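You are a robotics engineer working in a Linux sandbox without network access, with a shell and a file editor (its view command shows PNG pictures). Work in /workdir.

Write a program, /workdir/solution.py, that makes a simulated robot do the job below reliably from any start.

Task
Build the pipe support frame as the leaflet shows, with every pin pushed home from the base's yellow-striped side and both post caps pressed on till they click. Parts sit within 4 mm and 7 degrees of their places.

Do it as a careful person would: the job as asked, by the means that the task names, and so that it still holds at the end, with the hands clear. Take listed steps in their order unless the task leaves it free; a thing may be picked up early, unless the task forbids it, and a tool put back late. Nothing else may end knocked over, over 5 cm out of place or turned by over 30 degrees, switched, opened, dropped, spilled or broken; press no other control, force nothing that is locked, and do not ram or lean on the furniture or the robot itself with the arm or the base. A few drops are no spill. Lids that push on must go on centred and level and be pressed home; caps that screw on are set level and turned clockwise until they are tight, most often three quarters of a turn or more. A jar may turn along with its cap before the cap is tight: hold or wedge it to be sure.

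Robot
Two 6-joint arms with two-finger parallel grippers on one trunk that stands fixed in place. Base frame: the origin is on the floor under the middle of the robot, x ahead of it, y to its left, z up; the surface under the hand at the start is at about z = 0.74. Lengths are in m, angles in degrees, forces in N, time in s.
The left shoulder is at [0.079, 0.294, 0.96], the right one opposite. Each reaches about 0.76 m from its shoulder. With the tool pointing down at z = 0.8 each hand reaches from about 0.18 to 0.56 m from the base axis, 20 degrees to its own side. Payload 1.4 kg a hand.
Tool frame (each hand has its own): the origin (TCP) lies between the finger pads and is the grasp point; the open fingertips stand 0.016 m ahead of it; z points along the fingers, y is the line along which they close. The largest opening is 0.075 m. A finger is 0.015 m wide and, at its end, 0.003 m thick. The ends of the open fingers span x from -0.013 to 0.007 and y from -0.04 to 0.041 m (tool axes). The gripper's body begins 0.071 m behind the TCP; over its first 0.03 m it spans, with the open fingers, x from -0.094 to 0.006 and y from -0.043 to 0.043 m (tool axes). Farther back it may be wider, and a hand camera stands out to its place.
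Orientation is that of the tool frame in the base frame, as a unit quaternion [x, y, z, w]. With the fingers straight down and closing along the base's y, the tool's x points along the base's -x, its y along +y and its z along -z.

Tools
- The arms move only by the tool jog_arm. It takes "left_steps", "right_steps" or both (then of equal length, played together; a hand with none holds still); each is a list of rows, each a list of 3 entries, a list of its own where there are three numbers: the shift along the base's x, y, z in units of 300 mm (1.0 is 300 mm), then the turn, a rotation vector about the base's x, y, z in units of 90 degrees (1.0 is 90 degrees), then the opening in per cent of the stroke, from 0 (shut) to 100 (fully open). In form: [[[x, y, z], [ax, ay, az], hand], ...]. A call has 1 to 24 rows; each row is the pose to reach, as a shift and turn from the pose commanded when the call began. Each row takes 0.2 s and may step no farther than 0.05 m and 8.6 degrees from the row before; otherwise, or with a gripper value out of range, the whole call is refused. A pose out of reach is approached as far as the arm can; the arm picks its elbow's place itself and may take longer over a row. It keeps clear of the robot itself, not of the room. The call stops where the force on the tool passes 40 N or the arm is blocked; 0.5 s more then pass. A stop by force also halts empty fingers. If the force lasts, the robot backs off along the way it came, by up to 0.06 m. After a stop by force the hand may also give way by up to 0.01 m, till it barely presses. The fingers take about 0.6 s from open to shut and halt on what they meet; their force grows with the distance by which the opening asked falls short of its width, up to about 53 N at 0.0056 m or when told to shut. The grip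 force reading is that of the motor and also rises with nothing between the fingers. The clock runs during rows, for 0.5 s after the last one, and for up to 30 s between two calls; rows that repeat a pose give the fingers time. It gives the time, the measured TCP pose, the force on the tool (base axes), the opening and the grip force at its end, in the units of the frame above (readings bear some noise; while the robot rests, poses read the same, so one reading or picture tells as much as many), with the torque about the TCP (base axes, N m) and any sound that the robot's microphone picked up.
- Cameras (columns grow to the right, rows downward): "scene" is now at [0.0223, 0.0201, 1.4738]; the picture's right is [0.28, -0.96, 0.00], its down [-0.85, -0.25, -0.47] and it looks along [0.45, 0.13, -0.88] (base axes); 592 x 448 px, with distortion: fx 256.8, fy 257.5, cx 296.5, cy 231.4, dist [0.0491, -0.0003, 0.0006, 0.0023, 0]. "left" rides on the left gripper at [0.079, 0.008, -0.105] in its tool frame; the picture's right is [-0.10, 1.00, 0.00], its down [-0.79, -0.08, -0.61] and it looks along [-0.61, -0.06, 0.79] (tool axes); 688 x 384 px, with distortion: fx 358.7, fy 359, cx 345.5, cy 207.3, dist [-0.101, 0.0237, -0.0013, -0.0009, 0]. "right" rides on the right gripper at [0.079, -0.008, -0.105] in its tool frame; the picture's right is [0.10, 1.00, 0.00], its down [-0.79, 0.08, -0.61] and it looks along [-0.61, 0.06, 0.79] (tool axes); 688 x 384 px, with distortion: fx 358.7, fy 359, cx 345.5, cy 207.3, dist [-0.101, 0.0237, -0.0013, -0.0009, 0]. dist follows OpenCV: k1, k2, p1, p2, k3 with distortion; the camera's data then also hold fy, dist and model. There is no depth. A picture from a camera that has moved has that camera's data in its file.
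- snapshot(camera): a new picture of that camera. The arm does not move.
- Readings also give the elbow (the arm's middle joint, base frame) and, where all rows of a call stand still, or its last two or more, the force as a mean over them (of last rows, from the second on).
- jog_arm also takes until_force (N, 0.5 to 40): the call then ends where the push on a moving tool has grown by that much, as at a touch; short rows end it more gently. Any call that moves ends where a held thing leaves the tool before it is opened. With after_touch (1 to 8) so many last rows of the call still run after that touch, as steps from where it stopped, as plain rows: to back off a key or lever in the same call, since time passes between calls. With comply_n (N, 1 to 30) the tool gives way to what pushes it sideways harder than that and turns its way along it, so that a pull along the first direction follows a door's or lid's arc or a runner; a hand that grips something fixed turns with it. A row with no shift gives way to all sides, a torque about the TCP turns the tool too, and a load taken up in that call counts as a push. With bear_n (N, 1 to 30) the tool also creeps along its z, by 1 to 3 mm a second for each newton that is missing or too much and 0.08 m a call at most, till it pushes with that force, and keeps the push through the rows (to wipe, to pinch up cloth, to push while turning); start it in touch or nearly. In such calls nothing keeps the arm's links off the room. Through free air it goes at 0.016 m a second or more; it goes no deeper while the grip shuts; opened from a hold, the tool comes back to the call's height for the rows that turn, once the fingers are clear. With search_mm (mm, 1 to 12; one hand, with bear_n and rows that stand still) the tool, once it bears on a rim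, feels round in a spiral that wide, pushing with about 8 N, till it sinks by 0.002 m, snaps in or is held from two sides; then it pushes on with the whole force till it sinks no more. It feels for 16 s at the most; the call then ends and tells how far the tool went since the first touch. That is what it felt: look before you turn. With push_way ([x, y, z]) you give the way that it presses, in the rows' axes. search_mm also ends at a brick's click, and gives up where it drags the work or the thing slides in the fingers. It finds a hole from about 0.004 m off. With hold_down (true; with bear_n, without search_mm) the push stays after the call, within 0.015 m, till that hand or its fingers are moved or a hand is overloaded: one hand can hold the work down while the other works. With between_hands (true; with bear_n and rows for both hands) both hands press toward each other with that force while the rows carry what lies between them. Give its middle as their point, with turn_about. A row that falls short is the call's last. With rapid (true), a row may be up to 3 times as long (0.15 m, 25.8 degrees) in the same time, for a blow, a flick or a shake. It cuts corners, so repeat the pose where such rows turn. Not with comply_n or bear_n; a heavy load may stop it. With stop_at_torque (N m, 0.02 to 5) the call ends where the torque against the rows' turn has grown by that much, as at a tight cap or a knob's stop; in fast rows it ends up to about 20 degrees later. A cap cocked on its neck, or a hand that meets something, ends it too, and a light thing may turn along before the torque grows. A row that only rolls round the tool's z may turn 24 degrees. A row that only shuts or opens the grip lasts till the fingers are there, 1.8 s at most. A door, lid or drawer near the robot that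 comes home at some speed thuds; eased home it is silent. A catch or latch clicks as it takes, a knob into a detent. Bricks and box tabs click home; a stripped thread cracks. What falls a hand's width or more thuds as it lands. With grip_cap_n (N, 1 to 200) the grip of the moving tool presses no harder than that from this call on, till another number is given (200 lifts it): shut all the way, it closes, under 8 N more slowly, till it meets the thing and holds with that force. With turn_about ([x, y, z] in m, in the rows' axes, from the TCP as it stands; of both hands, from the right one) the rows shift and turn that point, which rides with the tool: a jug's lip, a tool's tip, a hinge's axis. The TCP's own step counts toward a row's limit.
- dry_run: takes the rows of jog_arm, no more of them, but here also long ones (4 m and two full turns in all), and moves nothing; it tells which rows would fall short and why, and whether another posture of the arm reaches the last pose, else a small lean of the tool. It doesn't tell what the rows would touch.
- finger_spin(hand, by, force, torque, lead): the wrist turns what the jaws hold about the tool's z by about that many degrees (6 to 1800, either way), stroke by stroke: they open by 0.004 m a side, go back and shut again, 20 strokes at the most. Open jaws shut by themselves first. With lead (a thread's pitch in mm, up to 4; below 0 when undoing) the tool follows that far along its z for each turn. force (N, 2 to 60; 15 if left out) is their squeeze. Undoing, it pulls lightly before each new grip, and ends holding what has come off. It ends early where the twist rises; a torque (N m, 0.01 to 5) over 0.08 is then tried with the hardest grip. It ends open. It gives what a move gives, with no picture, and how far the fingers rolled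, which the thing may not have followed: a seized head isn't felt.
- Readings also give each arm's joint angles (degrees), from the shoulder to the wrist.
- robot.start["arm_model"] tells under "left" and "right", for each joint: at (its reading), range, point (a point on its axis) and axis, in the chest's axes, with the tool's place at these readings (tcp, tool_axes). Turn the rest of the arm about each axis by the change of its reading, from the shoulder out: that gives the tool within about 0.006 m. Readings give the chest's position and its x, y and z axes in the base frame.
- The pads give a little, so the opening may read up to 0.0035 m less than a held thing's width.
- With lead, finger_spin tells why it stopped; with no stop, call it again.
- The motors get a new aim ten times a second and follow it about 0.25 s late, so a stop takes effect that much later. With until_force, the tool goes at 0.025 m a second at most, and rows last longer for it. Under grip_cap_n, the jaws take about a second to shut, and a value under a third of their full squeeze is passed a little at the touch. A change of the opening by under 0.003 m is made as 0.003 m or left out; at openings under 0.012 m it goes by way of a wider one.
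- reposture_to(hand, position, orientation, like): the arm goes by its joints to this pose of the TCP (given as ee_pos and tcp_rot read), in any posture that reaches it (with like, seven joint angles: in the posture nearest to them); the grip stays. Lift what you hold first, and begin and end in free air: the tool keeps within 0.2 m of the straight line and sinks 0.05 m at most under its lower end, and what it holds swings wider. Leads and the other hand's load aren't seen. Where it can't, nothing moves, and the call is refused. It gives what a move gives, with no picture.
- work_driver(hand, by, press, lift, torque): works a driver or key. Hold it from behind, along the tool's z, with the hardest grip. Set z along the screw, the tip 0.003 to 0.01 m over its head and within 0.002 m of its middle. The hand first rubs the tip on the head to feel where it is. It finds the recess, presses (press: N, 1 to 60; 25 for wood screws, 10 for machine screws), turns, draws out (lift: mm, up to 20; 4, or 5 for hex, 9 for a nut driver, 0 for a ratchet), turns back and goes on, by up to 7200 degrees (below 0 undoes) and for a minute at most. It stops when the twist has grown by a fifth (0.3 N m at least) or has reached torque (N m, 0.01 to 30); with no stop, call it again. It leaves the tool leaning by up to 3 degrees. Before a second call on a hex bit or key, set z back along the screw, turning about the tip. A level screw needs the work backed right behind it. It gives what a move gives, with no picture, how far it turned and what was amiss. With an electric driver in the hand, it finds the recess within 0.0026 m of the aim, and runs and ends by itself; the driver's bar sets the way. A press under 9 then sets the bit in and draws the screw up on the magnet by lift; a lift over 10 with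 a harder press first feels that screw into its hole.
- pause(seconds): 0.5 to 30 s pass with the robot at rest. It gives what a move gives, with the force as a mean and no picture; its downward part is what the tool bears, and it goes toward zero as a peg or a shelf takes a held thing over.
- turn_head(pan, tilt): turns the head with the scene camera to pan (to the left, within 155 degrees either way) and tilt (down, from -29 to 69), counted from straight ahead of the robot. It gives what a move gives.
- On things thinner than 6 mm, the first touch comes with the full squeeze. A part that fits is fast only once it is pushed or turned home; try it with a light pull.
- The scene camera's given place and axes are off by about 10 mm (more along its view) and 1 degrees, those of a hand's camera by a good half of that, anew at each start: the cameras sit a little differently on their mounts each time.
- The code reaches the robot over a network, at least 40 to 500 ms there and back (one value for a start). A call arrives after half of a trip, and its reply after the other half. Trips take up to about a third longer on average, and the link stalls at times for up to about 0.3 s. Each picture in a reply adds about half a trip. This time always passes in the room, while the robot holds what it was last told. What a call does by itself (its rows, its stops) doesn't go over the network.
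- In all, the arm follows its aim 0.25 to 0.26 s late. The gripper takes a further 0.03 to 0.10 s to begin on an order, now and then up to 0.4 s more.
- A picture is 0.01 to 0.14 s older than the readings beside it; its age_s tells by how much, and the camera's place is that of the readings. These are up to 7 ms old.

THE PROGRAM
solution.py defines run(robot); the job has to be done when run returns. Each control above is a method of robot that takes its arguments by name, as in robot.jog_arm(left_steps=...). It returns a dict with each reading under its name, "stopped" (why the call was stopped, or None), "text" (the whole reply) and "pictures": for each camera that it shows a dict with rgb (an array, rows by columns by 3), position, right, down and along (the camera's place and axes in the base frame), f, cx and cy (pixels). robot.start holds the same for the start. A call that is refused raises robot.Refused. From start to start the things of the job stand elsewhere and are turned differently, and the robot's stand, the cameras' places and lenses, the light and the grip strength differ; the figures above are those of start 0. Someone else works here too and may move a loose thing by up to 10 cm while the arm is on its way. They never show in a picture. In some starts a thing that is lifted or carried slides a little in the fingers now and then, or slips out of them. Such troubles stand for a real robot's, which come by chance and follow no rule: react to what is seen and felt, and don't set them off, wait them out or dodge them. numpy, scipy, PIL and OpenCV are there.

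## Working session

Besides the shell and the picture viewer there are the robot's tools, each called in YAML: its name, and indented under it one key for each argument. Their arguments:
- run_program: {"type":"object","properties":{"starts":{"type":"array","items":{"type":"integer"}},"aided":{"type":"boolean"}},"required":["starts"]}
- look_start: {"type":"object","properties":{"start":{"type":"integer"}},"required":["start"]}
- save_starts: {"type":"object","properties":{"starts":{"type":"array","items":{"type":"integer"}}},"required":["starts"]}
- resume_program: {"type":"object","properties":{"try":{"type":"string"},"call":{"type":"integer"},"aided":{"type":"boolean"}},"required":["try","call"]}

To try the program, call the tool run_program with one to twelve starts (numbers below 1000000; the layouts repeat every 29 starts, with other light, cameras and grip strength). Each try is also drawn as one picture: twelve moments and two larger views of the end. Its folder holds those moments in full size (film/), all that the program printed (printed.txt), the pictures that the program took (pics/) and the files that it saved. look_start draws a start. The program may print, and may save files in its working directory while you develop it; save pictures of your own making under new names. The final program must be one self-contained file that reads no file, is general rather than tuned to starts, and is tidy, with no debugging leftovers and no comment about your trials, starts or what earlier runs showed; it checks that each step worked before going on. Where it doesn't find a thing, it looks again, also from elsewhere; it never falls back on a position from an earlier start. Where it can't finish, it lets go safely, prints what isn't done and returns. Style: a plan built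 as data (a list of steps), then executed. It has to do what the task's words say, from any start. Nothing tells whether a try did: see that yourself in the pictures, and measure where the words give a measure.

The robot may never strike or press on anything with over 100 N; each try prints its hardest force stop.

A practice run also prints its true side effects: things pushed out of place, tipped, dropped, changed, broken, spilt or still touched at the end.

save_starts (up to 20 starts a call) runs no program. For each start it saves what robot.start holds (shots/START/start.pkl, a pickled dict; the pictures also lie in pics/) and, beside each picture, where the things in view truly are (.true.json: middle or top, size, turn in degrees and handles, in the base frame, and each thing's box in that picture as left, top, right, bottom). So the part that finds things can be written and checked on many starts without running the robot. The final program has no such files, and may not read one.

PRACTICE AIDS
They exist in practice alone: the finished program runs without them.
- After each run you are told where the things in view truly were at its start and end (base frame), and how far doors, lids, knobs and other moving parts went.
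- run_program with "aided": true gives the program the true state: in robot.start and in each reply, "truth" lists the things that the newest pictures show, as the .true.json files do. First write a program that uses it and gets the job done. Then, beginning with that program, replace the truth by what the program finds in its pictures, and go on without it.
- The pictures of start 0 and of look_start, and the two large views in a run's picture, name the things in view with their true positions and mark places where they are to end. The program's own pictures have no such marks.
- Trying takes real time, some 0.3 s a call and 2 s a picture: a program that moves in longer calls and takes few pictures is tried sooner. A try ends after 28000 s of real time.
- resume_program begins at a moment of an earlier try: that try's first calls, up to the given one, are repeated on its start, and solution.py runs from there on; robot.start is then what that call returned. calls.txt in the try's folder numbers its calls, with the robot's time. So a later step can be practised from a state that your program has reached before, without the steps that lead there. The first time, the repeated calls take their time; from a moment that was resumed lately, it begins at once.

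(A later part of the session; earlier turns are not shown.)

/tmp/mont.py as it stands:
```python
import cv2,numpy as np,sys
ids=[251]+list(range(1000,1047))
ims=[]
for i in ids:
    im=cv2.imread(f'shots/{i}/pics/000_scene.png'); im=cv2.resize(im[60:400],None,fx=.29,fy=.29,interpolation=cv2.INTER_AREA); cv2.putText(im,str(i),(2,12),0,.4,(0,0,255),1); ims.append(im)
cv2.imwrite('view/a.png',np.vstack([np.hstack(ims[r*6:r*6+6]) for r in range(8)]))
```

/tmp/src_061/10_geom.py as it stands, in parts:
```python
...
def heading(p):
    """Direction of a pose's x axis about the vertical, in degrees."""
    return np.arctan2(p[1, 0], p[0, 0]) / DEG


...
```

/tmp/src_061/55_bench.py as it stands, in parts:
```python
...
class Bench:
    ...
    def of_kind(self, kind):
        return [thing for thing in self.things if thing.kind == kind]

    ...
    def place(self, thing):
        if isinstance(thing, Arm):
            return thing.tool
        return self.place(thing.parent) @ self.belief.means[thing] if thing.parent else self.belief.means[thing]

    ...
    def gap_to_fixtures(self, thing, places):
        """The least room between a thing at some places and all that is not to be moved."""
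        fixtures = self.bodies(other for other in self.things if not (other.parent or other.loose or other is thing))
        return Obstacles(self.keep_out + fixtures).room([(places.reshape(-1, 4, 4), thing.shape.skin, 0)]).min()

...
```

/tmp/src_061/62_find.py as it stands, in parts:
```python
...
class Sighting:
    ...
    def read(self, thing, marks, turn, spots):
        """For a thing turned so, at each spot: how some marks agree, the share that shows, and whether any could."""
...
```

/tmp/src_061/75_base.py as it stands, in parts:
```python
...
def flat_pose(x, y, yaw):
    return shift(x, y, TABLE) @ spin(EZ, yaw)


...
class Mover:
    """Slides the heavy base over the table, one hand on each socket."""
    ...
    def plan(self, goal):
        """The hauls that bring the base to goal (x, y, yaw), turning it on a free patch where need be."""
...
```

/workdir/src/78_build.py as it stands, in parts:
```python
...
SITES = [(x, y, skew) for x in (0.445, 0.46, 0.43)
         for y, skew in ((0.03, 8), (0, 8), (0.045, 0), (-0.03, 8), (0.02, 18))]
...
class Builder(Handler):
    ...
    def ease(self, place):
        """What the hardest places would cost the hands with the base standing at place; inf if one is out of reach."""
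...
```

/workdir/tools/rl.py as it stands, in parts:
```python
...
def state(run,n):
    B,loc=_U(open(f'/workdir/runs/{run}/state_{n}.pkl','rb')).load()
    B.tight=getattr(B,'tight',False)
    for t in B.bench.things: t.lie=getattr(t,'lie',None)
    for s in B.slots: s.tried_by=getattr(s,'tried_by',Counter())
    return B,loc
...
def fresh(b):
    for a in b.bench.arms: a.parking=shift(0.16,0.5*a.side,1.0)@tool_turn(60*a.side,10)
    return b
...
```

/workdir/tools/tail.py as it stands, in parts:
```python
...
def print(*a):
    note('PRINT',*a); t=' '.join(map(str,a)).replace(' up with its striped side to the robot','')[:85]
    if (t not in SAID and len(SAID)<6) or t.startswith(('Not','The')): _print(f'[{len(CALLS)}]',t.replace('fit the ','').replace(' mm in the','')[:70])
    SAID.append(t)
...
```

```bash
cd /workdir; cp solution.py /tmp/solution_062.py; tools/dv; cat tools/tail.py | head -120; cat tools/scn.py; ls runs | grep -E "start(8|37|66|95|124|153|182|211|240|269|298|327|356|385|414|443|472)$"
```

```text
# ---- development only
import pickle, time, traceback, zlib
np.set_printoptions(precision=2, suppress=True, linewidth=200)
KIND={'frame base':'base','frame post':'post','frame crossbar':'bar','frame pin':'pin','pipe cradle':'cradle','post cap':'cap'}
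CALLS=[]; NOTES=[]; FITS=[]; BENCH=[]; EYES={}
def note(*a): NOTES.append(f'[{len(CALLS)}] '+' '.join(str(x) for x in a))
class Logged:
    def __init__(s,robot): s.robot=robot; s.start=robot.start; s.Refused=robot.Refused
    def __getattr__(s,name):
        def call(**kw):
            r=getattr(s.robot,name)(**kw); CALLS.append((name,kw,r))
            extra=[l for l in r['text'].split('\n') if any(w in l for w in ('heard','stopped','reach','thud','left the'))and not l.startswith('stops so far')]
            if extra: note('!!',extra)
            if name=='snapshot' and 'truth' in r and BENCH: compare(r['truth'])
            return r
        return call
def true_pose(t):
    k=KIND[t['name']]; h={'pin':0,'base':.0285,'post':.095,'bar':.015,'cradle':.015,'cap':.0115}[k]
    P=pose(t['centre'])@spin(EZ,t['yaw'])
    if k=='pin': return P@spin(EZ,90)@spin(EY,t['tilt']-90)
    return P@spin(EX,t['tilt'])@shift(z=-h)
MID={'pin':0,'base':.0285,'post':.095,'bar':.015,'cradle':.015,'cap':.0115}
LAST={}
def compare(T):
    b=BENCH[0]
    for arm in b.arms:
        if arm.load:
            P=b.place(arm.load)@shift(z=MID[arm.load.kind]); c=[t for t in T if KIND.get(t['name'])==arm.load.kind]
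            if c:
                t=min(c,key=lambda t:np.linalg.norm(t['centre']-P[:3,3]))
                ax=P[:3,0 if arm.load.kind=='pin' else 2]
                note('     truth-belief',arm.load.kind,((t['centre']-P[:3,3])/MM).round(0),'tilt',t['tilt'],round(np.degrees(np.arccos(ax[2])),1),'yaw',t['yaw'],round(heading(P)-90*(arm.load.kind=='pin'),1))
def mmdeg(s): return np.r_[s[:3]/MM,s[3:]/DEG].round(1)
_match=Bench.match
def match(self,picture,thing,slack=0):
    eye=self.eye(picture); prior=(eye.inverse()@self.guess(thing)).mean
    f=_match(self,picture,thing,slack); EYES[picture.call]=eye.mean
    if f.points>=12:
        FITS.append(dict(call=picture.call,kind=thing.kind,prior=prior,place=f.place,support=f.support,points=f.points,surprise=f.surprise,wide=np.ndim(slack)>0,held=isinstance(thing.parent,Arm),eye=picture.arm and picture.arm.name,blockers=[(p,[x.corners for x in so],m) for p,so,m in picture.blockers]))
        if not np.ndim(slack): note('   fit',picture.call+1,picture.arm and picture.arm.name,thing.kind,'held' if isinstance(thing.parent,Arm) else '',f'n{f.points} sup {f.support:.2f} sur {f.surprise:.1f} fr {f.freedom:.1f}'+(' FEW' if f.points<12+15*f.freedom else ''),mmdeg(step_between(prior,f.place)))
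    return f
Bench.match=match
_snap=Bench.snap
def snap(self,arm=None):
    p=_snap(self,arm); p.call=len(CALLS)-1; return p
Bench.snap=snap
_follow=Bench.follow
def follow(self,pictures,thing,slack):
    a=self.belief.means[thing]; m=_follow(self,pictures,thing,slack)
    if m: note('  MOVED',thing.kind,mmdeg(step_between(a,self.belief.means[thing])))
    return m
Bench.follow=follow
def traced(cls,name,show=lambda *a:'',after=None):
    old=getattr(cls,name)
    def new(self,*a,**k):
        if show: note(name,show(self,*a))
        r=old(self,*a,**k)
        if after: note(' ',name,'->',after(self,r,*a))
        return r
    setattr(cls,name,new)
xyz=lambda g:g[:3,3].round(3).tolist()
traced(Arm,'travel',lambda s,g,*a:f'{s.name} {xyz(g)}')
traced(Arm,'probe',None,lambda s,r,g,w,*a:f'short {r/MM:.1f} side {(np.cross((g-s.tool)[:3,3],w)/MM).round(1)}')
traced(Arm,'lean',None,lambda s,r,t,p,f:f'{np.linalg.norm(f):.0f} N read {r[s.name+"_wrist_force"]} off {mmdeg(step_between(t,s.tool))}')
traced(Handler,'take',lambda s,g:f'{g.arm.name} {g.part.kind} cost {g.cost:.1f} hold {g.hold} {(GRIPS[g.part.kind].holds[g.hold]@pose(PAD))[:3,3]*1000} lean {np.degrees(np.arccos(-GRIPS[g.part.kind].holds[g.hold][2,2])):.0f} twin {g.twin} cant {g.cant} way {g.way}')
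traced(Handler,'drag_out',lambda s,p:p.kind,lambda s,r,p:f'{r} {xyz(s.bench.place(p))}')
traced(Handler,'set_down',lambda s,a,p:f'{a.load.kind} {xyz(p)}')
traced(Builder,'mount',lambda s,sl:'======== '+sl.name)
traced(Builder,'inspect',None,lambda s,r,sl,*a:f'{sl.name} {r and np.round(r,1)}')
traced(Builder,'doubts_at_mouth',None,lambda s,r,*a:np.round(np.array(r)/MM,2))
traced(Builder,'ease',None,lambda s,r,p:f'{xyz(p)} {heading(p):.0f} {r:.1f}')
traced(Mover,'haul',lambda s,h:f'======== {xyz(h.path[0])} {heading(h.path[0]):.0f} to {xyz(h.path[-1])} {heading(h.path[-1]):.0f}',lambda s,r,h:f'{xyz(s.bench.place(s.base))} {heading(s.bench.place(s.base)):.1f}')
traced(Mover,'felt',None,lambda s,r,h:r.round(3).tolist())
_print=print
SAID=[]
def print(*a):
    note('PRINT',*a); t=' '.join(map(str,a)).replace(' up with its striped side to the robot','')[:85]
    if (t not in SAID and len(SAID)<6) or t.startswith(('Not','The')): _print(f'[{len(CALLS)}]',t.replace('fit the ','').replace(' mm in the','')[:70])
    SAID.append(t)
_init=Bench.__init__
def init(self,robot): _init(self,robot); BENCH.append(self)
Bench.__init__=init
def dump():
    for n,k,r in CALLS:
        for p in r.get('pictures',{}).values():
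            if n!='snapshot': p.pop('rgb',None)
    pickle.dump(dict(calls=CALLS,fits=FITS,eyes=EYES),open('log.pkl','wb')); open('notes.txt','w').write('\n'.join(NOTES)+'\n')
_run=run
def run(robot):
    t0=time.process_time()
    try: _run(Logged(robot))
    except Exception: note(traceback.format_exc()); _print(traceback.format_exc()[-600:])
    finally: _print('cpu',round(time.process_time()-t0),'calls',len(CALLS)); dump()
BUILDER=[]; DUMPS=[0]
_binit=Builder.__init__
def binit(self,*a): _binit(self,*a); BUILDER.append(self)
Builder.__init__=binit
class _P(pickle.Pickler):
    def persistent_id(s,o):
        if isinstance(o,Shape): return ([k for k,v in SHAPES.items() if v is o]+[None])[0] and 'S:'+[k for k,v in SHAPES.items() if v is o][0]
        if isinstance(o,Logged): return 'robot'
        if isinstance(o,type) and o.__name__ in globals() and globals()[o.__name__] is o and o.__module__==Arm.__module__: return 'C:'+o.__name__
        if type(o).__name__=='function' and o.__name__=='<lambda>': return 'lambda'
_sinit=Setback.__init__
def sinit(self,*a):
    Exception.__init__(self,*a)
    if DUMPS[0]<20 and BUILDER:
        import sys
        DUMPS[0]+=1; loc={k:v for k,v in sys._getframe(1).f_locals.items() if not callable(v) and type(v).__name__!='generator'}
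        try: _P(open(f'state_{len(CALLS)}.pkl','wb')).dump((BUILDER[0],loc))
        except Exception as e: note('dump failed',e)
Setback.__init__=sinit
_sg=Arm.set_grip
def sg(self,opening,touching=False):
    _sg(self,opening,touching)
    if opening==0 and touching: note('  pinch',self.name,round(self.width,1))
Arm.set_grip=sg
from rl import *
import json,time
KIND={'frame base':'base','frame post':'post','frame crossbar':'bar','frame pin':'pin','pipe cradle':'cradle','post cap':'cap'}
class FakeRobot:
    class Refused(Exception): pass
    def __init__(s,n): s.start=pickle.load(open(f'/workdir/shots/{n}/start.pkl','rb'))
def true_pose(t):
    k=KIND[t['name']]; h={'pin':0,'base':.0285,'post':.095,'bar':.015,'cradle':.015,'cap':.0115}[k]
    P=pose(t['centre'])@spin(EZ,t['yaw'])
    if k=='pin': return P@spin(EZ,90)@spin(EY,t['tilt']-90)
    return P@spin(EX,t['tilt'])@shift(z=-h)
def scene(n):
    b=Bench(FakeRobot(n)); b.caution=1; T={}
    for a in b.arms: a.joints=a.command=a.solve(a.parking)
    for f in glob.glob(f'/workdir/shots/{n}/pics/*.true.json'):
        J=json.load(open(f)); J=J if isinstance(J,list) else J.get('things',J)
        for t in J: T[(t['name'],tuple(np.round(t.get('centre',[0]),2)))]=t
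    for t in T.values():
        if t['name'] in KIND: b.put(Thing(KIND[t['name']]),None,true_pose(t),spread(1,1))
        if t['name']=='leaflet' and t['centre'][1]<.45: b.put(Thing('leaflet'),None,pose((*t['centre'][:2],TABLE),EZ*(t['yaw']+90)*DEG)@shift(-0.0965)@spin(EY,LEAFLET_LEAN),spread(5,1))
    P=np.array([b.place(p)[:3,3] for p in b.of_kind('pin')]); c0=np.median(P[P[:,1]<0],axis=0)*[1,1,0]+[0,.3,TABLE]
    for s in(1,-1):
        c=c0+[0,.3*s,0]
        b.put(Thing('rack'),None,pose(c),spread(1,1)); b.put(Thing('holder'),None,pose(c+[0.13,-s*0.066,0]),spread(1,1))
    b.table_edges=np.array([(-1,0,max(.196,c0[0]-.22)),(0,-1,c0[1]-.45),(1,0,-.84)]); Surveyor(b).fence_off()
    return Builder(b,leaflet_slots())
005_start8
006_start37
006_start8
007_start8
008_start8
016_start66
020_start153
038_start356
045_start385
052_start414
054_start443
059_start472
```

run_program:
  starts: [501]
  aided: false

```text
start 501: the program ran to its end; ended at 202 s after 78 calls; force stops 0; side effects: none; picture: runs/063_start501/film.png
truly, at the start (base frame, m): frame base middle [0.357, -0.011, 0.768], turned -107.0 degrees; frame post middle [0.629, 0.226, 0.835], turned -159.0 degrees; frame pin middle [0.338, 0.332, 0.763], turned -90.0 degrees; frame pin middle [0.338, 0.28, 0.763], turned -90.0 degrees; frame pin middle [0.338, 0.228, 0.763], turned -90.0 degrees; frame crossbar middle [0.22, 0.294, 0.755], turned -79.0 degrees; pipe cradle middle [0.426, 0.465, 0.755], turned -161.0 degrees; frame post middle [0.581, -0.376, 0.835], turned 105.0 degrees; frame pin middle [0.338, -0.268, 0.763], turned -90.0 degrees; frame pin middle [0.338, -0.32, 0.763], turned -90.0 degrees; frame pin middle [0.338, -0.372, 0.763], turned -90.0 degrees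; frame crossbar middle [0.218, -0.312, 0.755], turned -79.0 degrees; pipe cradle middle [0.481, -0.419, 0.755], turned -145.0 degrees; post cap middle [0.317, 0.396, 0.751], turned -83.0 degrees; post cap middle [0.46, -0.336, 0.751], turned 93.0 degrees; leaflet middle [0.633, -0.121, 0.873], turned -89.0 degrees
truly, at the end (base frame, m): frame base middle [0.357, -0.011, 0.768], turned -107.0 degrees; frame post middle [0.629, 0.226, 0.835], turned -159.0 degrees; frame pin middle [0.338, 0.332, 0.763], turned -90.0 degrees; frame pin middle [0.338, 0.28, 0.763], turned -90.0 degrees; frame pin middle [0.338, 0.228, 0.763], turned -90.0 degrees; frame crossbar middle [0.22, 0.294, 0.755], turned -79.0 degrees; pipe cradle middle [0.426, 0.465, 0.755], turned -161.0 degrees; frame post middle [0.581, -0.376, 0.835], turned 105.0 degrees; frame pin middle [0.338, -0.268, 0.763], turned -90.0 degrees; frame pin middle [0.338, -0.32, 0.763], turned -90.0 degrees; frame pin middle [0.338, -0.372, 0.763], turned -90.0 degrees; frame crossbar middle [0.218, -0.312, 0.755], turned -79.0 degrees; pipe cradle middle [0.481, -0.419, 0.755], turned -145.0 degrees; post cap middle [0.317, 0.396, 0.751], turned -83.0 degrees; post cap middle [0.46, -0.336, 0.751], turned 93.0 degrees; lock bolt middle [0.262, 0.544, 0.772], turned -90.0 degrees
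[63] set the base: the hands can't bring the base into place
[78] Not done: set the base; left post; right post; pin at 30 mm i
cpu 71 calls 78
```

```bash
cd /workdir && ls runs/063_start501/*.pkl; grep -v "   fit" runs/063_start501/notes.txt | cut -c1-200 | sed -n 1,90p
```

```text
runs/063_start501/log.pkl
runs/063_start501/state_63.pkl
runs/063_start501/state_66.pkl
runs/063_start501/state_68.pkl
runs/063_start501/state_70.pkl
runs/063_start501/state_72.pkl
runs/063_start501/state_74.pkl
runs/063_start501/state_76.pkl
runs/063_start501/state_78.pkl
[6]   search 6 rack new FOUND c1 [0.32, -0.316, 0.74] y3 t0 n854 sup 0.77 sur 5 col 1.00 sh 1.00 ok | [0.324, -0.316, 0.74] y-3 t0 n854 sup 0.77 sur 6 col 1.00 sh 1.00 ok
[6]   search 6 rack new FOUND c1 [0.312, 0.276, 0.74] y0 t0 n852 sup 0.76 sur 4 col 0.99 sh 1.00 ok | [0.32, 0.276, 0.74] y3 t0 n852 sup 0.76 sur 6 col 0.99 sh 1.00 ok
[6]   search 6 pin new FOUND c0 [0.319, -0.325, 0.763] y1 t0 n225 sup 0.86 sur 0 col 1.00 sh 1.00 ok | [0.318, -0.273, 0.763] y1 t0 n223 sup 0.85 sur 0 col 1.00 sh 1.00 ok
[6]   search 6 pin new FOUND c0 [0.317, -0.273, 0.763] y1 t0 n223 sup 0.84 sur 0 col 1.00 sh 1.00 ok | [0.32, -0.377, 0.763] y1 t0 n224 sup 0.84 sur 0 col 1.00 sh 1.00 ok
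[6]   search 6 pin new FOUND c0 [0.319, -0.378, 0.763] y1 t0 n224 sup 0.84 sur 0 col 1.00 sh 1.00 ok | [0.311, 0.324, 0.763] y-0 t0 n214 sup 0.82 sur 1 col 1.00 sh 1.00 ok
[6]   search 6 pin new FOUND c0 [0.31, 0.324, 0.763] y-0 t0 n214 sup 0.82 sur 1 col 1.00 sh 1.00 ok | [0.31, 0.22, 0.763] y-0 t0 n210 sup 0.83 sur 1 col 0.96 sh 1.00 ok
[6]   search 6 pin new FOUND c0 [0.311, 0.221, 0.763] y-0 t0 n210 sup 0.83 sur 1 col 0.96 sh 1.00 ok | [0.311, 0.273, 0.763] y-0 t0 n211 sup 0.80 sur 1 col 0.99 sh 1.00 ok
[6]   search 6 pin new FOUND c0 [0.311, 0.274, 0.763] y-0 t0 n211 sup 0.81 sur 1 col 0.99 sh 1.00 ok
[6]   search 6 leaflet new FOUND c1 [0.512, -0.12, 0.74] y0 t20 n240 sup 0.80 sur 5 col 0.89 sh 1.00 ok | [0.52, -0.12, 0.74] y3 t20 n240 sup 0.82 sur 11 col 0.89 sh 1.00 ok
[6]   search 6 base new FOUND c0 [0.336, -0.016, 0.74] y-105 t0 n567 sup 0.68 sur 2 col 0.99 sh 1.00 ok | [0.336, -0.016, 0.74] y-110 t0 n567 sup 0.68 sur 2 col 0.99 sh 1.00 ok
[6]   search 6 bar new FOUND c0 [0.204, -0.32, 0.74] y100 t0 n248 sup 0.84 sur 4 col 0.98 sh 0.65 ok | [0.208, -0.316, 0.74] y96 t0 n247 sup 0.84 sur 9 col 0.98 sh 0.65 ok
[6]   search 6 bar new FOUND c0 [0.196, 0.288, 0.74] y100 t0 n277 sup 0.81 sur 6 col 0.97 sh 0.63 ok | [0.204, 0.288, 0.74] y96 t0 n280 sup 0.81 sur 11 col 0.97 sh 0.63 ok
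[6]   search 6 post new FOUND c0 [0.6, 0.224, 0.74] y26 t0 n269 sup 0.83 sur 3 col 0.84 sh 1.00 ok | [0.604, 0.22, 0.74] y0 t0 n267 sup 0.83 sur 6 col 0.84 sh 1.00 ok
[6]   search 6 post new FOUND c0 [0.56, -0.38, 0.74] y0 t0 n449 sup 0.68 sur 3 col 0.79 sh 0.99 ok | [0.564, -0.372, 0.74] y39 t0 n449 sup 0.68 sur 8 col 0.79 sh 0.99 ok
[6]   search 6 holder new FOUND c0 [0.444, 0.216, 0.74] y0 t0 n217 sup 0.63 sur 7 col 0.51 sh 1.00 ok | [0.448, 0.204, 0.74] y-3 t0 n218 sup 0.63 sur 9 col 0.51 sh 1.00 ok
[6]   search 6 holder new FOUND c0 [0.436, -0.252, 0.74] y0 t0 n216 sup 0.59 sur 19 col 0.59 sh 1.00 ok | [0.452, -0.256, 0.74] y0 t0 n216 sup 0.58 sur 12 col 0.49 sh 1.00 ok
[6]   search 6 cradle new FOUND c0 [0.46, -0.42, 0.74] y45 t0 n180 sup 0.81 sur 2 col 1.00 sh 1.00 ok | [0.4, 0.464, 0.74] y15 t0 n215 sup 0.80 sur 3 col 1.00 sh 1.00 ok
[6]   search 6 cradle new FOUND c0 [0.404, 0.468, 0.74] y15 t0 n215 sup 0.80 sur 3 col 1.00 sh 1.00 ok | [0.404, 0.464, 0.74] y45 t0 n215 sup 0.80 sur 5 col 1.00 sh 1.00 ok
[6]   search 6 cap new FOUND c0 [0.292, 0.396, 0.74] y15 t0 n129 sup 0.94 sur 1 col 0.93 sh 1.00 ok | [0.292, 0.396, 0.74] y75 t0 n141 sup 0.92 sur 2 col 0.94 sh 1.00 ok
[6]   search 6 cap new FOUND c0 [0.44, -0.34, 0.74] y0 t0 n141 sup 0.93 sur 0 col 0.88 sh 1.00 ok | [0.444, -0.348, 0.74] y15 t0 n141 sup 0.93 sur 12 col 0.95 sh 1.00 ok
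[6] travel left [0.298, 0.116, 0.941]
[8] travel left [0.278, -0.058, 0.975]
[10] travel left [0.233, 0.221, 0.904]
[12] travel left [0.395, 0.016, 0.925]
[15] travel left [0.228, 0.385, 0.869]
[17] travel left [0.282, 0.146, 0.827]
[21] travel left [0.16, 0.5, 1.0]
[22] travel right [0.295, -0.142, 0.942]
[24] travel right [0.22, 0.033, 0.869]
[26] travel right [0.309, -0.307, 0.992]
[28] travel right [0.362, -0.243, 0.846]
[31] travel right [0.21, -0.409, 0.947]
[33] travel right [0.406, -0.077, 0.978]
[35] peer_at base [0.346, -0.012, 0.74]
[35] travel right [0.306, -0.201, 0.85]
[37]   search 37 base old FOUND c1 [0.344, -0.016, 0.74] y-110 t0 n393 sup 0.78 sur 1 col 0.75 sh 0.83 ok | [0.344, 0.0, 0.74] y-105 t0 n393 sup 0.79 sur 4 col 0.75 sh 0.83 ok
[37] peer_at pin [0.327, -0.271, 0.763]
[37] travel right [0.219, -0.204, 0.94]
[40]   search 40 pin old FOUND c1 [0.33, -0.323, 0.763] y-0 t0 n221 sup 0.83 sur 2 col 1.00 sh 1.00 ok
[40]   search 40 pin old FOUND c1 [0.33, -0.27, 0.763] y-0 t0 n221 sup 0.82 sur 1 col 1.00 sh 1.00 ok
[40]   search 40 pin old FOUND c1 [0.33, -0.374, 0.763] y-0 t0 n208 sup 0.81 sur 2 col 1.00 sh 0.75 ok
[40]   search 40 cap old FOUND c1 [0.45, -0.338, 0.74] y1 t0 n161 sup 0.84 sur 1 col 0.66 sh 1.00 ok | [0.452, -0.34, 0.74] y15 t0 n161 sup 0.84 sur 2 col 0.66 sh 1.00 ok
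[40] peer_at bar [0.208, -0.315, 0.74]
[40] travel right [0.189, -0.313, 0.969]
[42]   search 42 bar old FOUND c1 [0.208, -0.315, 0.74] y101 t0 n307 sup 0.82 sur 1 col 1.00 sh 0.96 ok | [0.212, -0.312, 0.74] y100 t0 n307 sup 0.83 sur 4 col 1.00 sh 0.96 ok
[42] peer_at holder [0.458, -0.254, 0.74]
[42] travel right [0.337, -0.251, 0.928]
[44]   search 44 holder old FOUND c1 [0.46, -0.256, 0.74] y0 t0 n202 sup 0.66 sur 1 col 0.75 sh 0.86 ok | [0.444, -0.252, 0.74] y0 t0 n202 sup 0.66 sur 30 col 0.75 sh 0.86 ok
[44]   search 44 cradle old FOUND c1 [0.471, -0.422, 0.74] y36 t0 n205 sup 0.83 sur 1 col 1.00 sh 0.89 ok | [0.472, -0.424, 0.74] y45 t0 n205 sup 0.83 sur 1 col 1.00 sh 0.89 ok
[44] peer_at post [0.575, -0.377, 0.74]
[44] travel right [0.42, -0.328, 0.975]
[46]   search 46 post old FOUND c1 [0.575, -0.376, 0.74] y15 t0 n449 sup 0.77 sur 2 col 0.88 sh 1.00 ok | [0.572, -0.38, 0.74] y13 t0 n449 sup 0.77 sur 2 col 0.88 sh 1.00 ok
[46] peer_at holder [0.458, 0.212, 0.74]
[46] travel right [0.16, -0.5, 1.0]
[47] travel left [0.358, 0.276, 0.931]
[49]   search 49 post old FOUND c1 [0.621, 0.224, 0.74] y19 t0 n330 sup 0.73 sur 1 col 0.94 sh 0.75 ok | [0.624, 0.228, 0.74] y39 t0 n330 sup 0.73 sur 3 col 0.94 sh 0.75 ok
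[49]   search 49 holder old FOUND c1 [0.456, 0.212, 0.74] y-3 t0 n203 sup 0.64 sur 9 col 0.71 sh 1.00 ok | [0.468, 0.212, 0.74] y-3 t0 n203 sup 0.63 sur 15 col 0.71 sh 1.00 ok
[49] peer_at pin [0.326, 0.28, 0.763]
[49] travel left [0.328, 0.288, 0.919]
[51]   search 51 pin old FOUND c1 [0.328, 0.333, 0.763] y-0 t0 n196 sup 0.70 sur 2 col 1.00 sh 1.00 ok
[51]   search 51 pin old FOUND c1 [0.328, 0.229, 0.763] y-0 t0 n186 sup 0.71 sur 2 col 0.98 sh 0.96 ok
[51]   search 51 pin old FOUND c1 [0.329, 0.281, 0.763] y-0 t0 n196 sup 0.73 sur 2 col 0.95 sh 1.00 ok
[51] peer_at cap [0.304, 0.395, 0.74]
[51] travel left [0.285, 0.285, 0.861]
[54]   search 54 cap old FOUND c1 [0.304, 0.396, 0.74] y15 t0 n150 sup 0.83 sur 2 col 0.92 sh 0.93 ok | [0.304, 0.395, 0.74] y6 t0 n150 sup 0.83 sur 3 col 0.92 sh 0.93 ok
[54] peer_at bar [0.208, 0.295, 0.74]
[54] travel left [0.226, 0.297, 0.97]
[58]   search 58 bar old FOUND c1 [0.204, 0.296, 0.74] y100 t0 n327 sup 0.72 sur 18 col 1.00 sh 0.98 ok | [0.207, 0.295, 0.74] y101 t0 n327 sup 0.71 sur 18 col 1.00 sh 0.98 ok
[58] peer_at cradle [0.414, 0.468, 0.74]
[58] travel left [0.308, 0.414, 0.936]
[61]   search 61 cradle old FOUND c1 [0.414, 0.468, 0.74] y21 t0 n174 sup 0.81 sur 0 col 1.00 sh 1.00 ok | [0.416, 0.468, 0.74] y15 t0 n174 sup 0.80 sur 0 col 1.00 sh 1.00 ok
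[61] peer_at post [0.623, 0.226, 0.74]
[61] travel left [0.462, 0.333, 0.933]
[63]   search 63 post old FOUND c1 [0.623, 0.226, 0.74] y22 t0 n417 sup 0.71 sur 4 col 0.88 sh 1.00 ok | [0.62, 0.228, 0.74] y26 t0 n417 sup 0.72 sur 6 col 0.88 sh 1.00 ok
[63]   ease -> [0.345, -0.011, 0.74] -106 inf
[63]   ease -> [0.445, -0.05, 0.74] -82 5.0
[63] PRINT set the base up with its striped side to the robot: the hands can't bring the base into place
[63] travel left [0.16, 0.5, 1.0]
[66]   ease -> [0.345, -0.011, 0.74] -106 inf
[66]   ease -> [0.445, -0.05, 0.74] -82 5.0
[66] PRINT set the base up with its striped side to the robot: the hands can't bring the base into place
[68]   ease -> [0.345, -0.011, 0.74] -106 inf
[68]   ease -> [0.445, -0.05, 0.74] -82 5.0
[68] PRINT set the base up with its striped side to the robot: the hands can't bring the base into place
[70]   ease -> [0.345, -0.011, 0.74] -106 inf
[70]   ease -> [0.445, -0.05, 0.74] -82 5.0
[70] PRINT set the base up with its striped side to the robot: the hands can't bring the base into place
[72]   ease -> [0.345, -0.011, 0.74] -106 inf
[72]   ease -> [0.445, -0.05, 0.74] -82 5.0
[72] PRINT set the base up with its striped side to the robot: the hands can't bring the base into place
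```

```bash
cd /workdir && for r in 052_start414 054_start443 059_start472 038_start356; do echo == $r; grep -E "ease|haul|leaflet" runs/$r/notes.txt | grep -v "   fit" | cut -c1-170 | head -24; done
```

```text
== 052_start414
[6]   search 6 leaflet new FOUND c1 [0.528, -0.112, 0.74] y3 t20 n240 sup 0.81 sur 6 col 0.93 sh 1.00 ok | [0.536, -0.12, 0.74] y0 t20 n240 sup 0.81 sur 7 col 0.93 sh 1.0
[66]   ease -> [0.353, -0.003, 0.74] -106 inf
[66]   ease -> [0.445, -0.043, 0.74] -82 5.1
[66] haul ======== [0.353, -0.003, 0.74] -106 to [0.445, -0.043, 0.74] -82
[91]   haul -> [0.442, -0.044, 0.74] -82.7
== 054_start443
[6]   search 6 leaflet new FOUND c1 [0.544, -0.136, 0.74] y3 t20 n240 sup 0.79 sur 11 col 0.80 sh 1.00 ok | [0.536, -0.128, 0.74] y0 t20 n240 sup 0.79 sur 14 col 0.80 sh 
[58]   ease -> [0.358, -0.024, 0.74] -106 inf
[58]   ease -> [0.445, -0.063, 0.74] -82 5.2
[58] haul ======== [0.358, -0.024, 0.74] -106 to [0.445, -0.063, 0.74] -82
[84]   haul -> [0.444, -0.064, 0.74] -81.6
== 059_start472
[6]   search 6 leaflet new FOUND c1 [0.536, -0.112, 0.74] y3 t20 n240 sup 0.78 sur 11 col 0.88 sh 1.00 ok | [0.544, -0.112, 0.74] y0 t20 n240 sup 0.78 sur 11 col 0.88 sh 
[61]   ease -> [0.358, -0.009, 0.739] -107 inf
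[61]   ease -> [0.445, -0.048, 0.74] -82 5.5
[61] haul ======== [0.358, -0.009, 0.74] -107 to [0.445, -0.048, 0.74] -82
[88]   haul -> [0.444, -0.05, 0.74] -82.1
== 038_start356
[6]   search 6 leaflet new FOUND c1 [0.528, -0.12, 0.74] y3 t20 n240 sup 0.82 sur 8 col 0.96 sh 1.00 ok | [0.528, -0.128, 0.74] y0 t20 n240 sup 0.82 sur 10 col 0.96 sh 1.
[62]   ease -> [0.357, -0.012, 0.739] -106 inf
[62]   ease -> [0.445, -0.051, 0.74] -82 5.4
[62] haul ======== [0.357, -0.012, 0.74] -106 to [0.445, -0.051, 0.74] -82
[90]   haul -> [0.442, -0.052, 0.74] -82.5
```

```bash
cd /workdir && cat > /tmp/a1.py <<'E'
from rl import *
import time
B,loc=state('063_start501',66); b=B.bench; fresh(B)
base=B.base; M=Mover(b,base)
print('leaflet',b.place(b.of_kind('leaflet')[0])[:3,3].round(3).tolist(), heading(b.place(b.of_kind('leaflet')[0])))
print('racks',[b.place(r)[:3,3].round(3).tolist() for r in b.of_kind('rack')])
print('ways',len(loc['ways']),'least',loc['least'])
middle=np.mean([b.place(r)[1,3] for r in b.of_kind('rack')]); side=np.sign(middle)
for x,y,skew in SITES:
    site=np.array([x,middle+side*y,-90-side*skew]); t=time.time()
    e=B.ease(flat_pose(*site)); t1=time.time()-t
    g=b.gap_to_fixtures(base,flat_pose(*site))
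    try: h=M.plan(site); r=len(h)
    except Setback as w: r=None
    print(site.round(3).tolist(),'ease',round(e,1),'gap',round(g*1000,1),'hauls',r,round(t1,1),round(time.time()-t,1))
E
tools/py /tmp/a1.py
```

```text
leaflet [0.528, -0.123, 0.74] 1.5551994127810582
racks [[0.33, -0.322, 0.74], [0.328, 0.281, 0.74]]
ways 0 least 0.012
[0.445, -0.05, -82.0] ease 5.0 gap 10.5 hauls None 0.9 0.9
[0.445, -0.02, -82.0] ease inf gap 9.7 hauls None 0.0 0.0
[0.445, -0.065, -90.0] ease inf gap 16.5 hauls 1 0.6 1.0
[0.445, 0.01, -82.0] ease inf gap 8.9 hauls None 0.0 0.0
[0.445, -0.04, -72.0] ease inf gap -0.9 hauls None 0.0 0.0
[0.46, -0.05, -82.0] ease inf gap -1.3 hauls None 0.0 0.0
[0.46, -0.02, -82.0] ease inf gap -1.0 hauls None 0.0 0.0
[0.46, -0.065, -90.0] ease inf gap 7.6 hauls None 0.0 0.0
[0.46, 0.01, -82.0] ease inf gap -1.5 hauls None 0.0 0.0
[0.46, -0.04, -72.0] ease inf gap -1.7 hauls None 0.0 0.0
[0.43, -0.05, -82.0] ease 5.3 gap 25.5 hauls 1 1.0 1.4
[0.43, -0.02, -82.0] ease inf gap 24.7 hauls 1 0.6 1.0
[0.43, -0.065, -90.0] ease inf gap 16.5 hauls 1 0.6 1.0
[0.43, 0.01, -82.0] ease inf gap 23.9 hauls 1 0.6 1.0
[0.43, -0.04, -72.0] ease inf gap 3.2 hauls None 0.0 0.0
```

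```bash
cd /workdir && nproc; for r in 062_start495 062_start502; do echo == $r; grep -n -i -E "heard|snap\b|thud|left the|click" runs/$r/calls.txt | cut -c1-200 | head -20; tail -3 runs/$r/calls.txt | cut -c1-200; done; sed -n 1,6p runs/062_start495/calls.txt | cut -c1-250; cat tools/mont.py
```

```text
2
== 062_start495
1101 1794.0 s jog_arm
1102 1794.3 s snapshot
1103 1799.8 s jog_arm
== 062_start502
1183 1811.2 s snapshot
1184 1816.6 s jog_arm
1185 1817.9 s jog_arm
1 1.3 s jog_arm
2 6.1 s jog_arm
3 7.1 s jog_arm
4 10.7 s jog_arm
5 12.1 s turn_head
6 12.4 s snapshot
import sys, cv2, numpy as np
def mont(files, out, cols=2, scale=1.0):
    ims=[cv2.imread(f) if isinstance(f,str) else f for f in files]
    ims=[cv2.resize(i,None,fx=scale,fy=scale,interpolation=cv2.INTER_CUBIC if scale>1 else cv2.INTER_AREA) for i in ims]
    h=max(i.shape[0] for i in ims); w=max(i.shape[1] for i in ims)
    rows=(len(ims)+cols-1)//cols
    M=np.zeros((rows*h,cols*w,3),np.uint8)
    for k,i in enumerate(ims):
        r,c=divmod(k,cols); M[r*h:r*h+i.shape[0],c*w:c*w+i.shape[1]]=i
        if isinstance(files[k],str): cv2.putText(M,'/'.join(files[k].split('/')[-3:])[-34:],(c*w+3,r*h+12),0,0.4,(0,255,255),1)
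    cv2.imwrite(out,M)
if __name__=='__main__':
    mont(sys.argv[4:],sys.argv[1],int(sys.argv[2]),float(sys.argv[3]))
```

```bash
cd /workdir && for r in 062_start495 062_start502; do echo == $r; ls runs/$r/pics | grep png | sed 's/.png//' | sort -n | tail -75 | tr '\n' ' '; echo; done
```

```text
== 062_start495
638_right 657_right 664_left 667_left 673_left 677_left 680_left 704_left 707_left 710_left 721_left 726_left 728_left 753_left 757_left 760_left 768_left 772_left 775_left 777_right 778_left 780_right 781_left 807_left 815_right 818_right 825_right 829_right 831_right 859_right 862_right 865_right 876_right 880_right 882_right 884_left 885_right 887_left 888_right 906_right 939_right 942_right 951_left 955_left 966_left 969_scene 971_left 974_left 977_left 986_left 990_left 992_left 1009_left 1032_left 1036_left 1039_left 1040_left 1056_left 1060_left 1071_left 1079_right 1082_right 1092_right 1096_right 1098_right 1123_right 1142_right 1146_right 1149_right 1151_right 1153_right 1155_right 1158_right 1160_right 1163_right 
== 062_start502
750_left 752_left 762_left 764_left 767_left 773_left 777_left 779_left 799_left 802_left 804_right 805_left 830_left 838_right 841_right 848_right 853_scene 856_right 864_left 867_left 868_left 875_scene 877_right 884_left 887_left 898_left 903_left 905_left 908_right 909_left 940_left 944_right 947_right 955_right 959_right 962_right 989_right 996_left 999_left 1015_left 1020_left 1022_left 1025_right 1026_left 1028_right 1029_left 1054_left 1056_left 1062_left 1065_left 1075_left 1079_scene 1081_left 1083_left 1086_left 1100_left 1104_left 1106_left 1123_left 1146_left 1151_left 1154_left 1164_left 1167_left 1169_left 1193_left 1227_right 1230_right 1232_right 1234_right 1236_right 1238_right 1241_right 1244_right 1246_right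 
```

```bash
cd /workdir && P=runs/062_start495/pics; tools/py tools/mont.py view/a.png 3 0.62 $P/876_right.png $P/882_right.png $P/884_left.png $P/887_left.png $P/906_right.png $P/939_right.png $P/942_right.png $P/951_left.png $P/955_left.png $P/966_left.png $P/969_scene.png $P/974_left.png;  P=runs/062_start502/pics; tools/py tools/mont.py view/b.png 3 0.62 $P/1015_left.png $P/1022_left.png $P/1025_right.png $P/1028_right.png $P/1029_left.png $P/1054_left.png $P/1056_left.png $P/1062_left.png $P/1065_left.png $P/1075_left.png $P/1079_scene.png $P/1083_left.png
```

```text
(no output)
```

View /workdir/view/a.png

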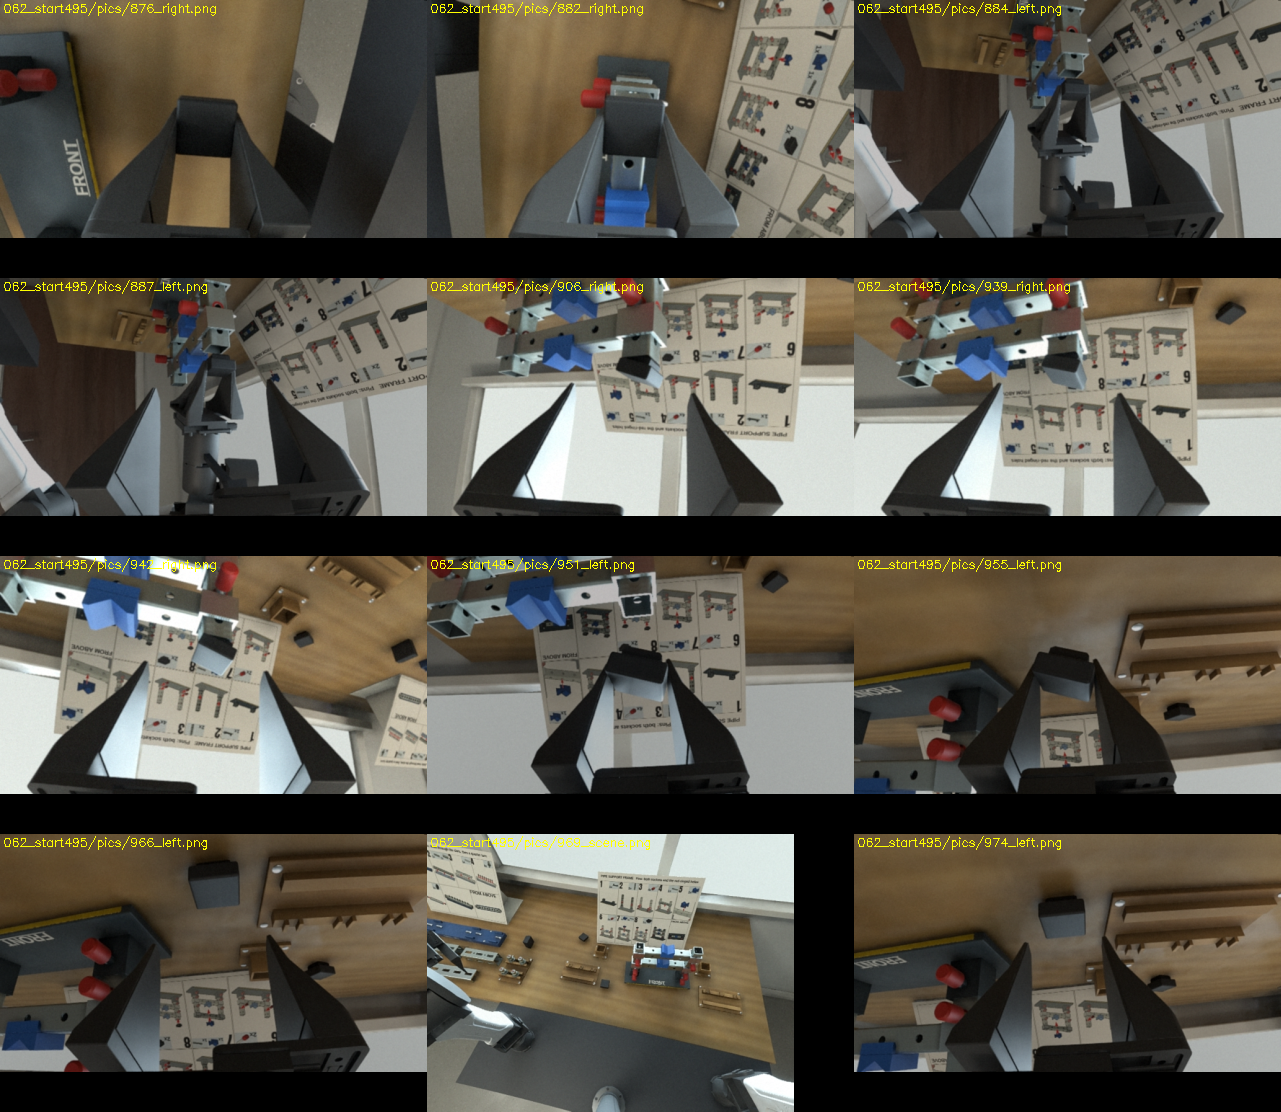

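View /workdir/view/b.png

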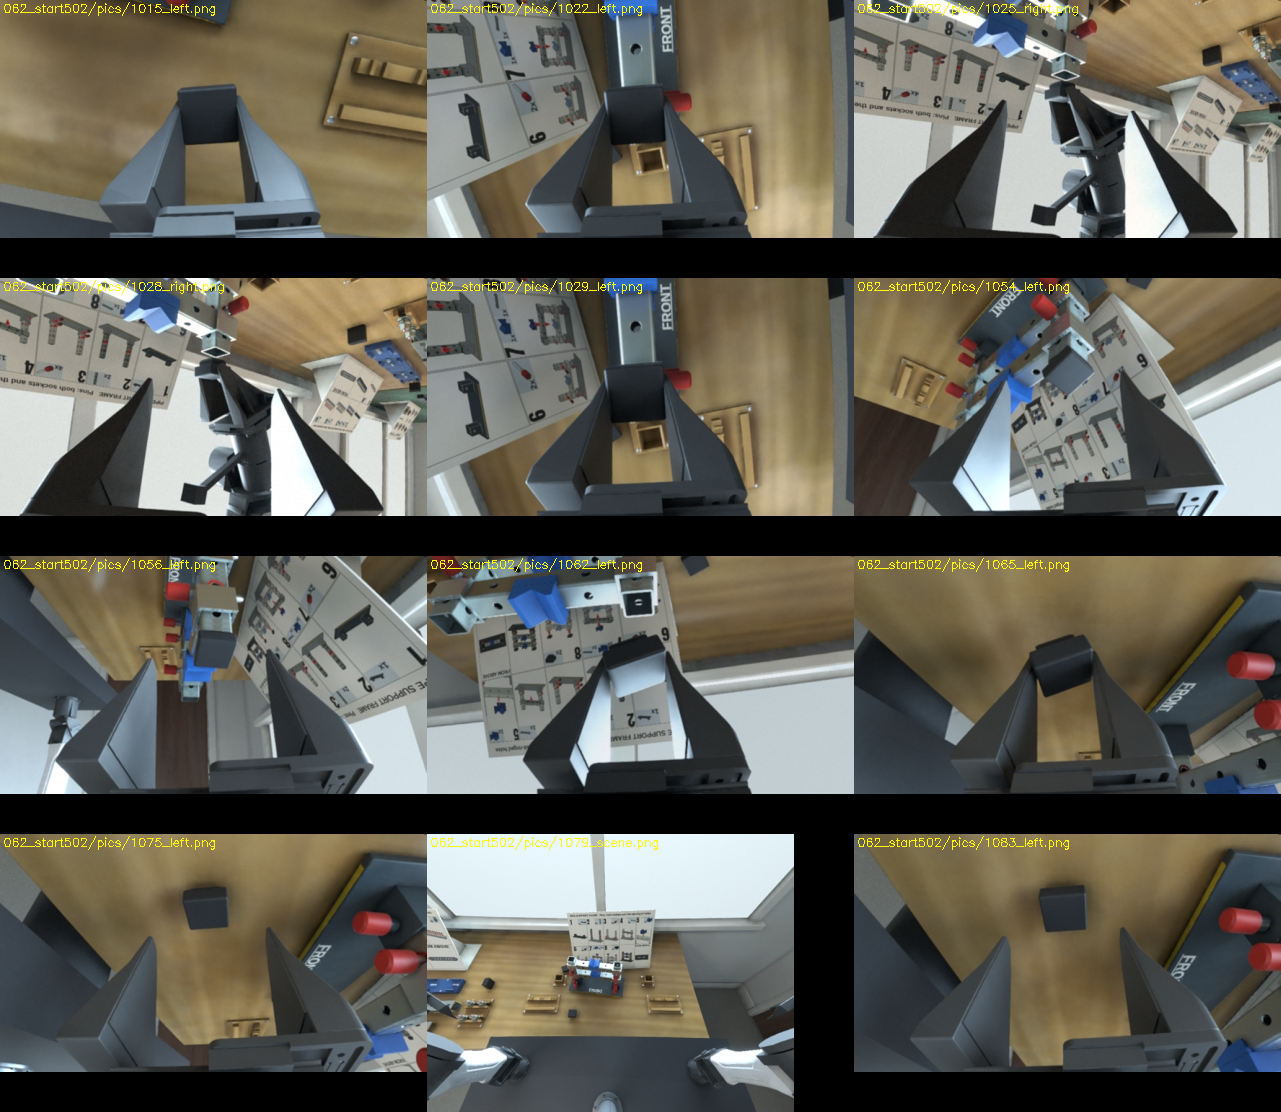

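```bash
cd /workdir && cat > /tmp/caps.py <<'E'
import glob,re
for f in sorted(glob.glob('/workdir/runs/0[5-6]*/notes.txt')):
    if int(f.split('/')[-2][:3])<57: continue
    L=open(f).read().split('\n'); out=None
    for l in L:
        if 'mount ========' in l:
            if out: print(f.split('/')[-2],' '.join(out))
            out=[l.split('======== ')[1][11:15]] if 'cap on' in l else None
        elif out is not None:
            if ' take ' in l: out.append(l.split()[2][0]+' ln'+l.split('lean ')[1].split()[0])
            elif 'probe ->' in l: out.append('p'+l.split('short ')[1].split()[0])
            elif 'inspect ->' in l: out.append('I'+re.sub(r'\s+',' ',l[l.rfind('post')+5:]))
            elif 'heard' in l: out.append('SNAP')
            elif 'doubts_at' in l: out.append('d'+l.split('[')[-1][:-1])
    if out: print(f.split('/')[-2],' '.join(out))
E
tools/py /tmp/caps.py | cut -c1-150 | sed 's/_start/ /'
```

```text
057 444 left l ln10 d0.45 p-1.2 I[0.4 0.7 1.4] p-0.6 SNAP I[-1.1 0.5 1.6]
057 444 righ l ln30 d0.57 p0.7 I[1.5 0.4 1.3] p3.0 SNAP I[0.4 0.4 1.9]
057 445 left r ln30 d0.56 p0.1 I[0.9 0.2 1.6] p1.0 SNAP I[0.7 0.1 1.6]
057 445 righ l ln40 p-0.7 r ln50 d0.64 d0.38 p0.7 I[1.2 0.6 2. ] p0.3 SNAP I[-0.7 0.2 0.5]
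057 446 left l ln20 d0.6 p-1.5 I[0.1 0.8 2.6] p-0.7 SNAP I[-0.8 0.3 2.2]
057 446 righ l ln30 d0.56 p-0.4 I[1.4 0.4 0.7] p0.9 SNAP I[-0.4 0.3 1. ]
057 447 left l ln20 d0.52 p-1.0 I[1. 0.4 1.6] p0.1 SNAP I[-0.3 0.9 2.2]
057 447 righ r ln20 d0.53 p-1.6 I[0.3 0.2 0.7] p-0.1 SNAP I[-0.4 0.3 1. ]
057 448 left l ln20 d0.83 d0.55 p0.0 I[0. 0.6 2.7] p-0.2 SNAP I[-0.6 0.2 1.2]
057 448 righ r ln20 d0.53 p-1.5 I[0.5 0.6 0.7] p0.2 SNAP I[-0.4 0.5 1.1]
057 449 left l ln20 d0.53 p-1.0 I[0.8 0.2 1. ] p2.8 SNAP I[-0.3 0.5 1.3]
057 449 righ r ln20 d0.48 p-1.1 I[0.7 0.3 1.1] p-0.7 SNAP I[-0.8 0.3 1.7]
057 450 left r ln20 d0.54 p0.4 I[0.8 0.1 1.6] p0.9 SNAP I[-0. 0.3 1.5]
057 450 righ l ln10 p-2.9 r ln10 d0.46 p-0.6 I[0.7 0.2 1.8] p1.9 SNAP I[-0.3 0.1 1.8]
057 451 left l ln20 d0.49 p-1.3 I[0.9 0.4 1.1] p0.9 SNAP I[0. 0.1 0.7]
057 451 righ r ln10 d0.46 p-0.5 I[-0.4 0.4 3.3] p-0.3 SNAP I[-0.8 0.6 2.8]
057 452 left l ln10 d0.45 p-0.4 I[-0.1 0.6 2.7] p0.3 SNAP I[-0.9 0.8 2.7]
057 452 righ l ln20 d0.57 p-0.8 I[0.7 0.6 1.6] p0.6 SNAP I[0.2 0.4 0.8]
057 453 left l ln20 d0.61 d0.36 p0.4 I[1.1 0.4 0.6] p0.4 SNAP I[-1.4 0.4 2.3]
057 453 righ r ln50 d0.57 p0.2 I[1.1 0.1 0.3] p0.1 SNAP I[-0.4 0.3 2. ]
057 454 left l ln20 d0.82 d0.55 p0.1 I[-0. 0.9 2.6] p-0.5 SNAP I[-1.1 0.6 2.9]
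057 454 righ r ln20 d0.57 d0.57 p-0.9 I[0.9 0.6 2.3] p0.1 SNAP I[-0.3 0.3 1.3]
057 455 left l ln20 d0.51 p-0.6 I[-0.1 0.5 3.1] p0.6 SNAP I[-1.1 0.4 2.8]
057 455 righ r ln30 d0.84 d0.52 p1.1 I[0.4 0.7 1.5] p0.2 SNAP I[-0.8 0.2 1.8]
058 456 left l ln20 d0.51 p-0.5 I[0.4 0.3 2.7] p0.3 SNAP I[-1. 0.7 3.2]
058 456 righ r ln20 d0.51 p-1.1 I[1.1 0.6 0.4] p1.0 SNAP I[0.3 0.2 2. ]
058 457 left l ln20 d0.52 p0.2 I[-0.5 0.5 3. ] p0.1 SNAP I[-1. 0.5 1.7]
058 457 righ r ln40 d0.56 p0.2 I[1.4 0.3 1.6] p-1.6 SNAP I[-0.7 0.3 1.5]
058 458 left l ln20 d0.49 p0.1 I[1.2 0.3 2.4] p1.2 SNAP I[-0.7 0.6 2.7]
058 458 righ l ln50 d0.59 p0.6 I[1.8 0.3 1.5] p-0.3 SNAP I[-0.6 0.2 1.7]
058 459 left l ln20 d0.51 p0.4 I[0.1 0.6 1.8] p1.5 SNAP I[-0.5 0.5 1.9]
058 459 righ r ln20 d0.8 d0.51 p0.4 I[0.6 0.1 0.9] p0.2 SNAP I[-0.6 0.3 1. ]
058 460 left l ln20 d0.51 p-1.2 I[-0.2 0.5 1.7] p1.3 SNAP I[-1.3 1.1 2.5]
058 460 righ r ln10 d0.47 p-0.5 I[0.6 0.8 2.4] p-0.4 SNAP I[-0.6 0.6 2.6]
058 461 left r ln50 d0.62 d0.34 p0.6 I[1.4 0.3 1.5] p0.6 SNAP I[-0.5 0.1 1.5]Traceback (most recent call last):
  File "/tmp/caps.py", line 10, in <module>
    if ' take ' in l: out.append(l.split()[2][0]+' ln'+l.split('lean ')[1].split()[0])
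                                                       ~~~~~~~~~~~~~~~~^^^
IndexError: list index out of range
```

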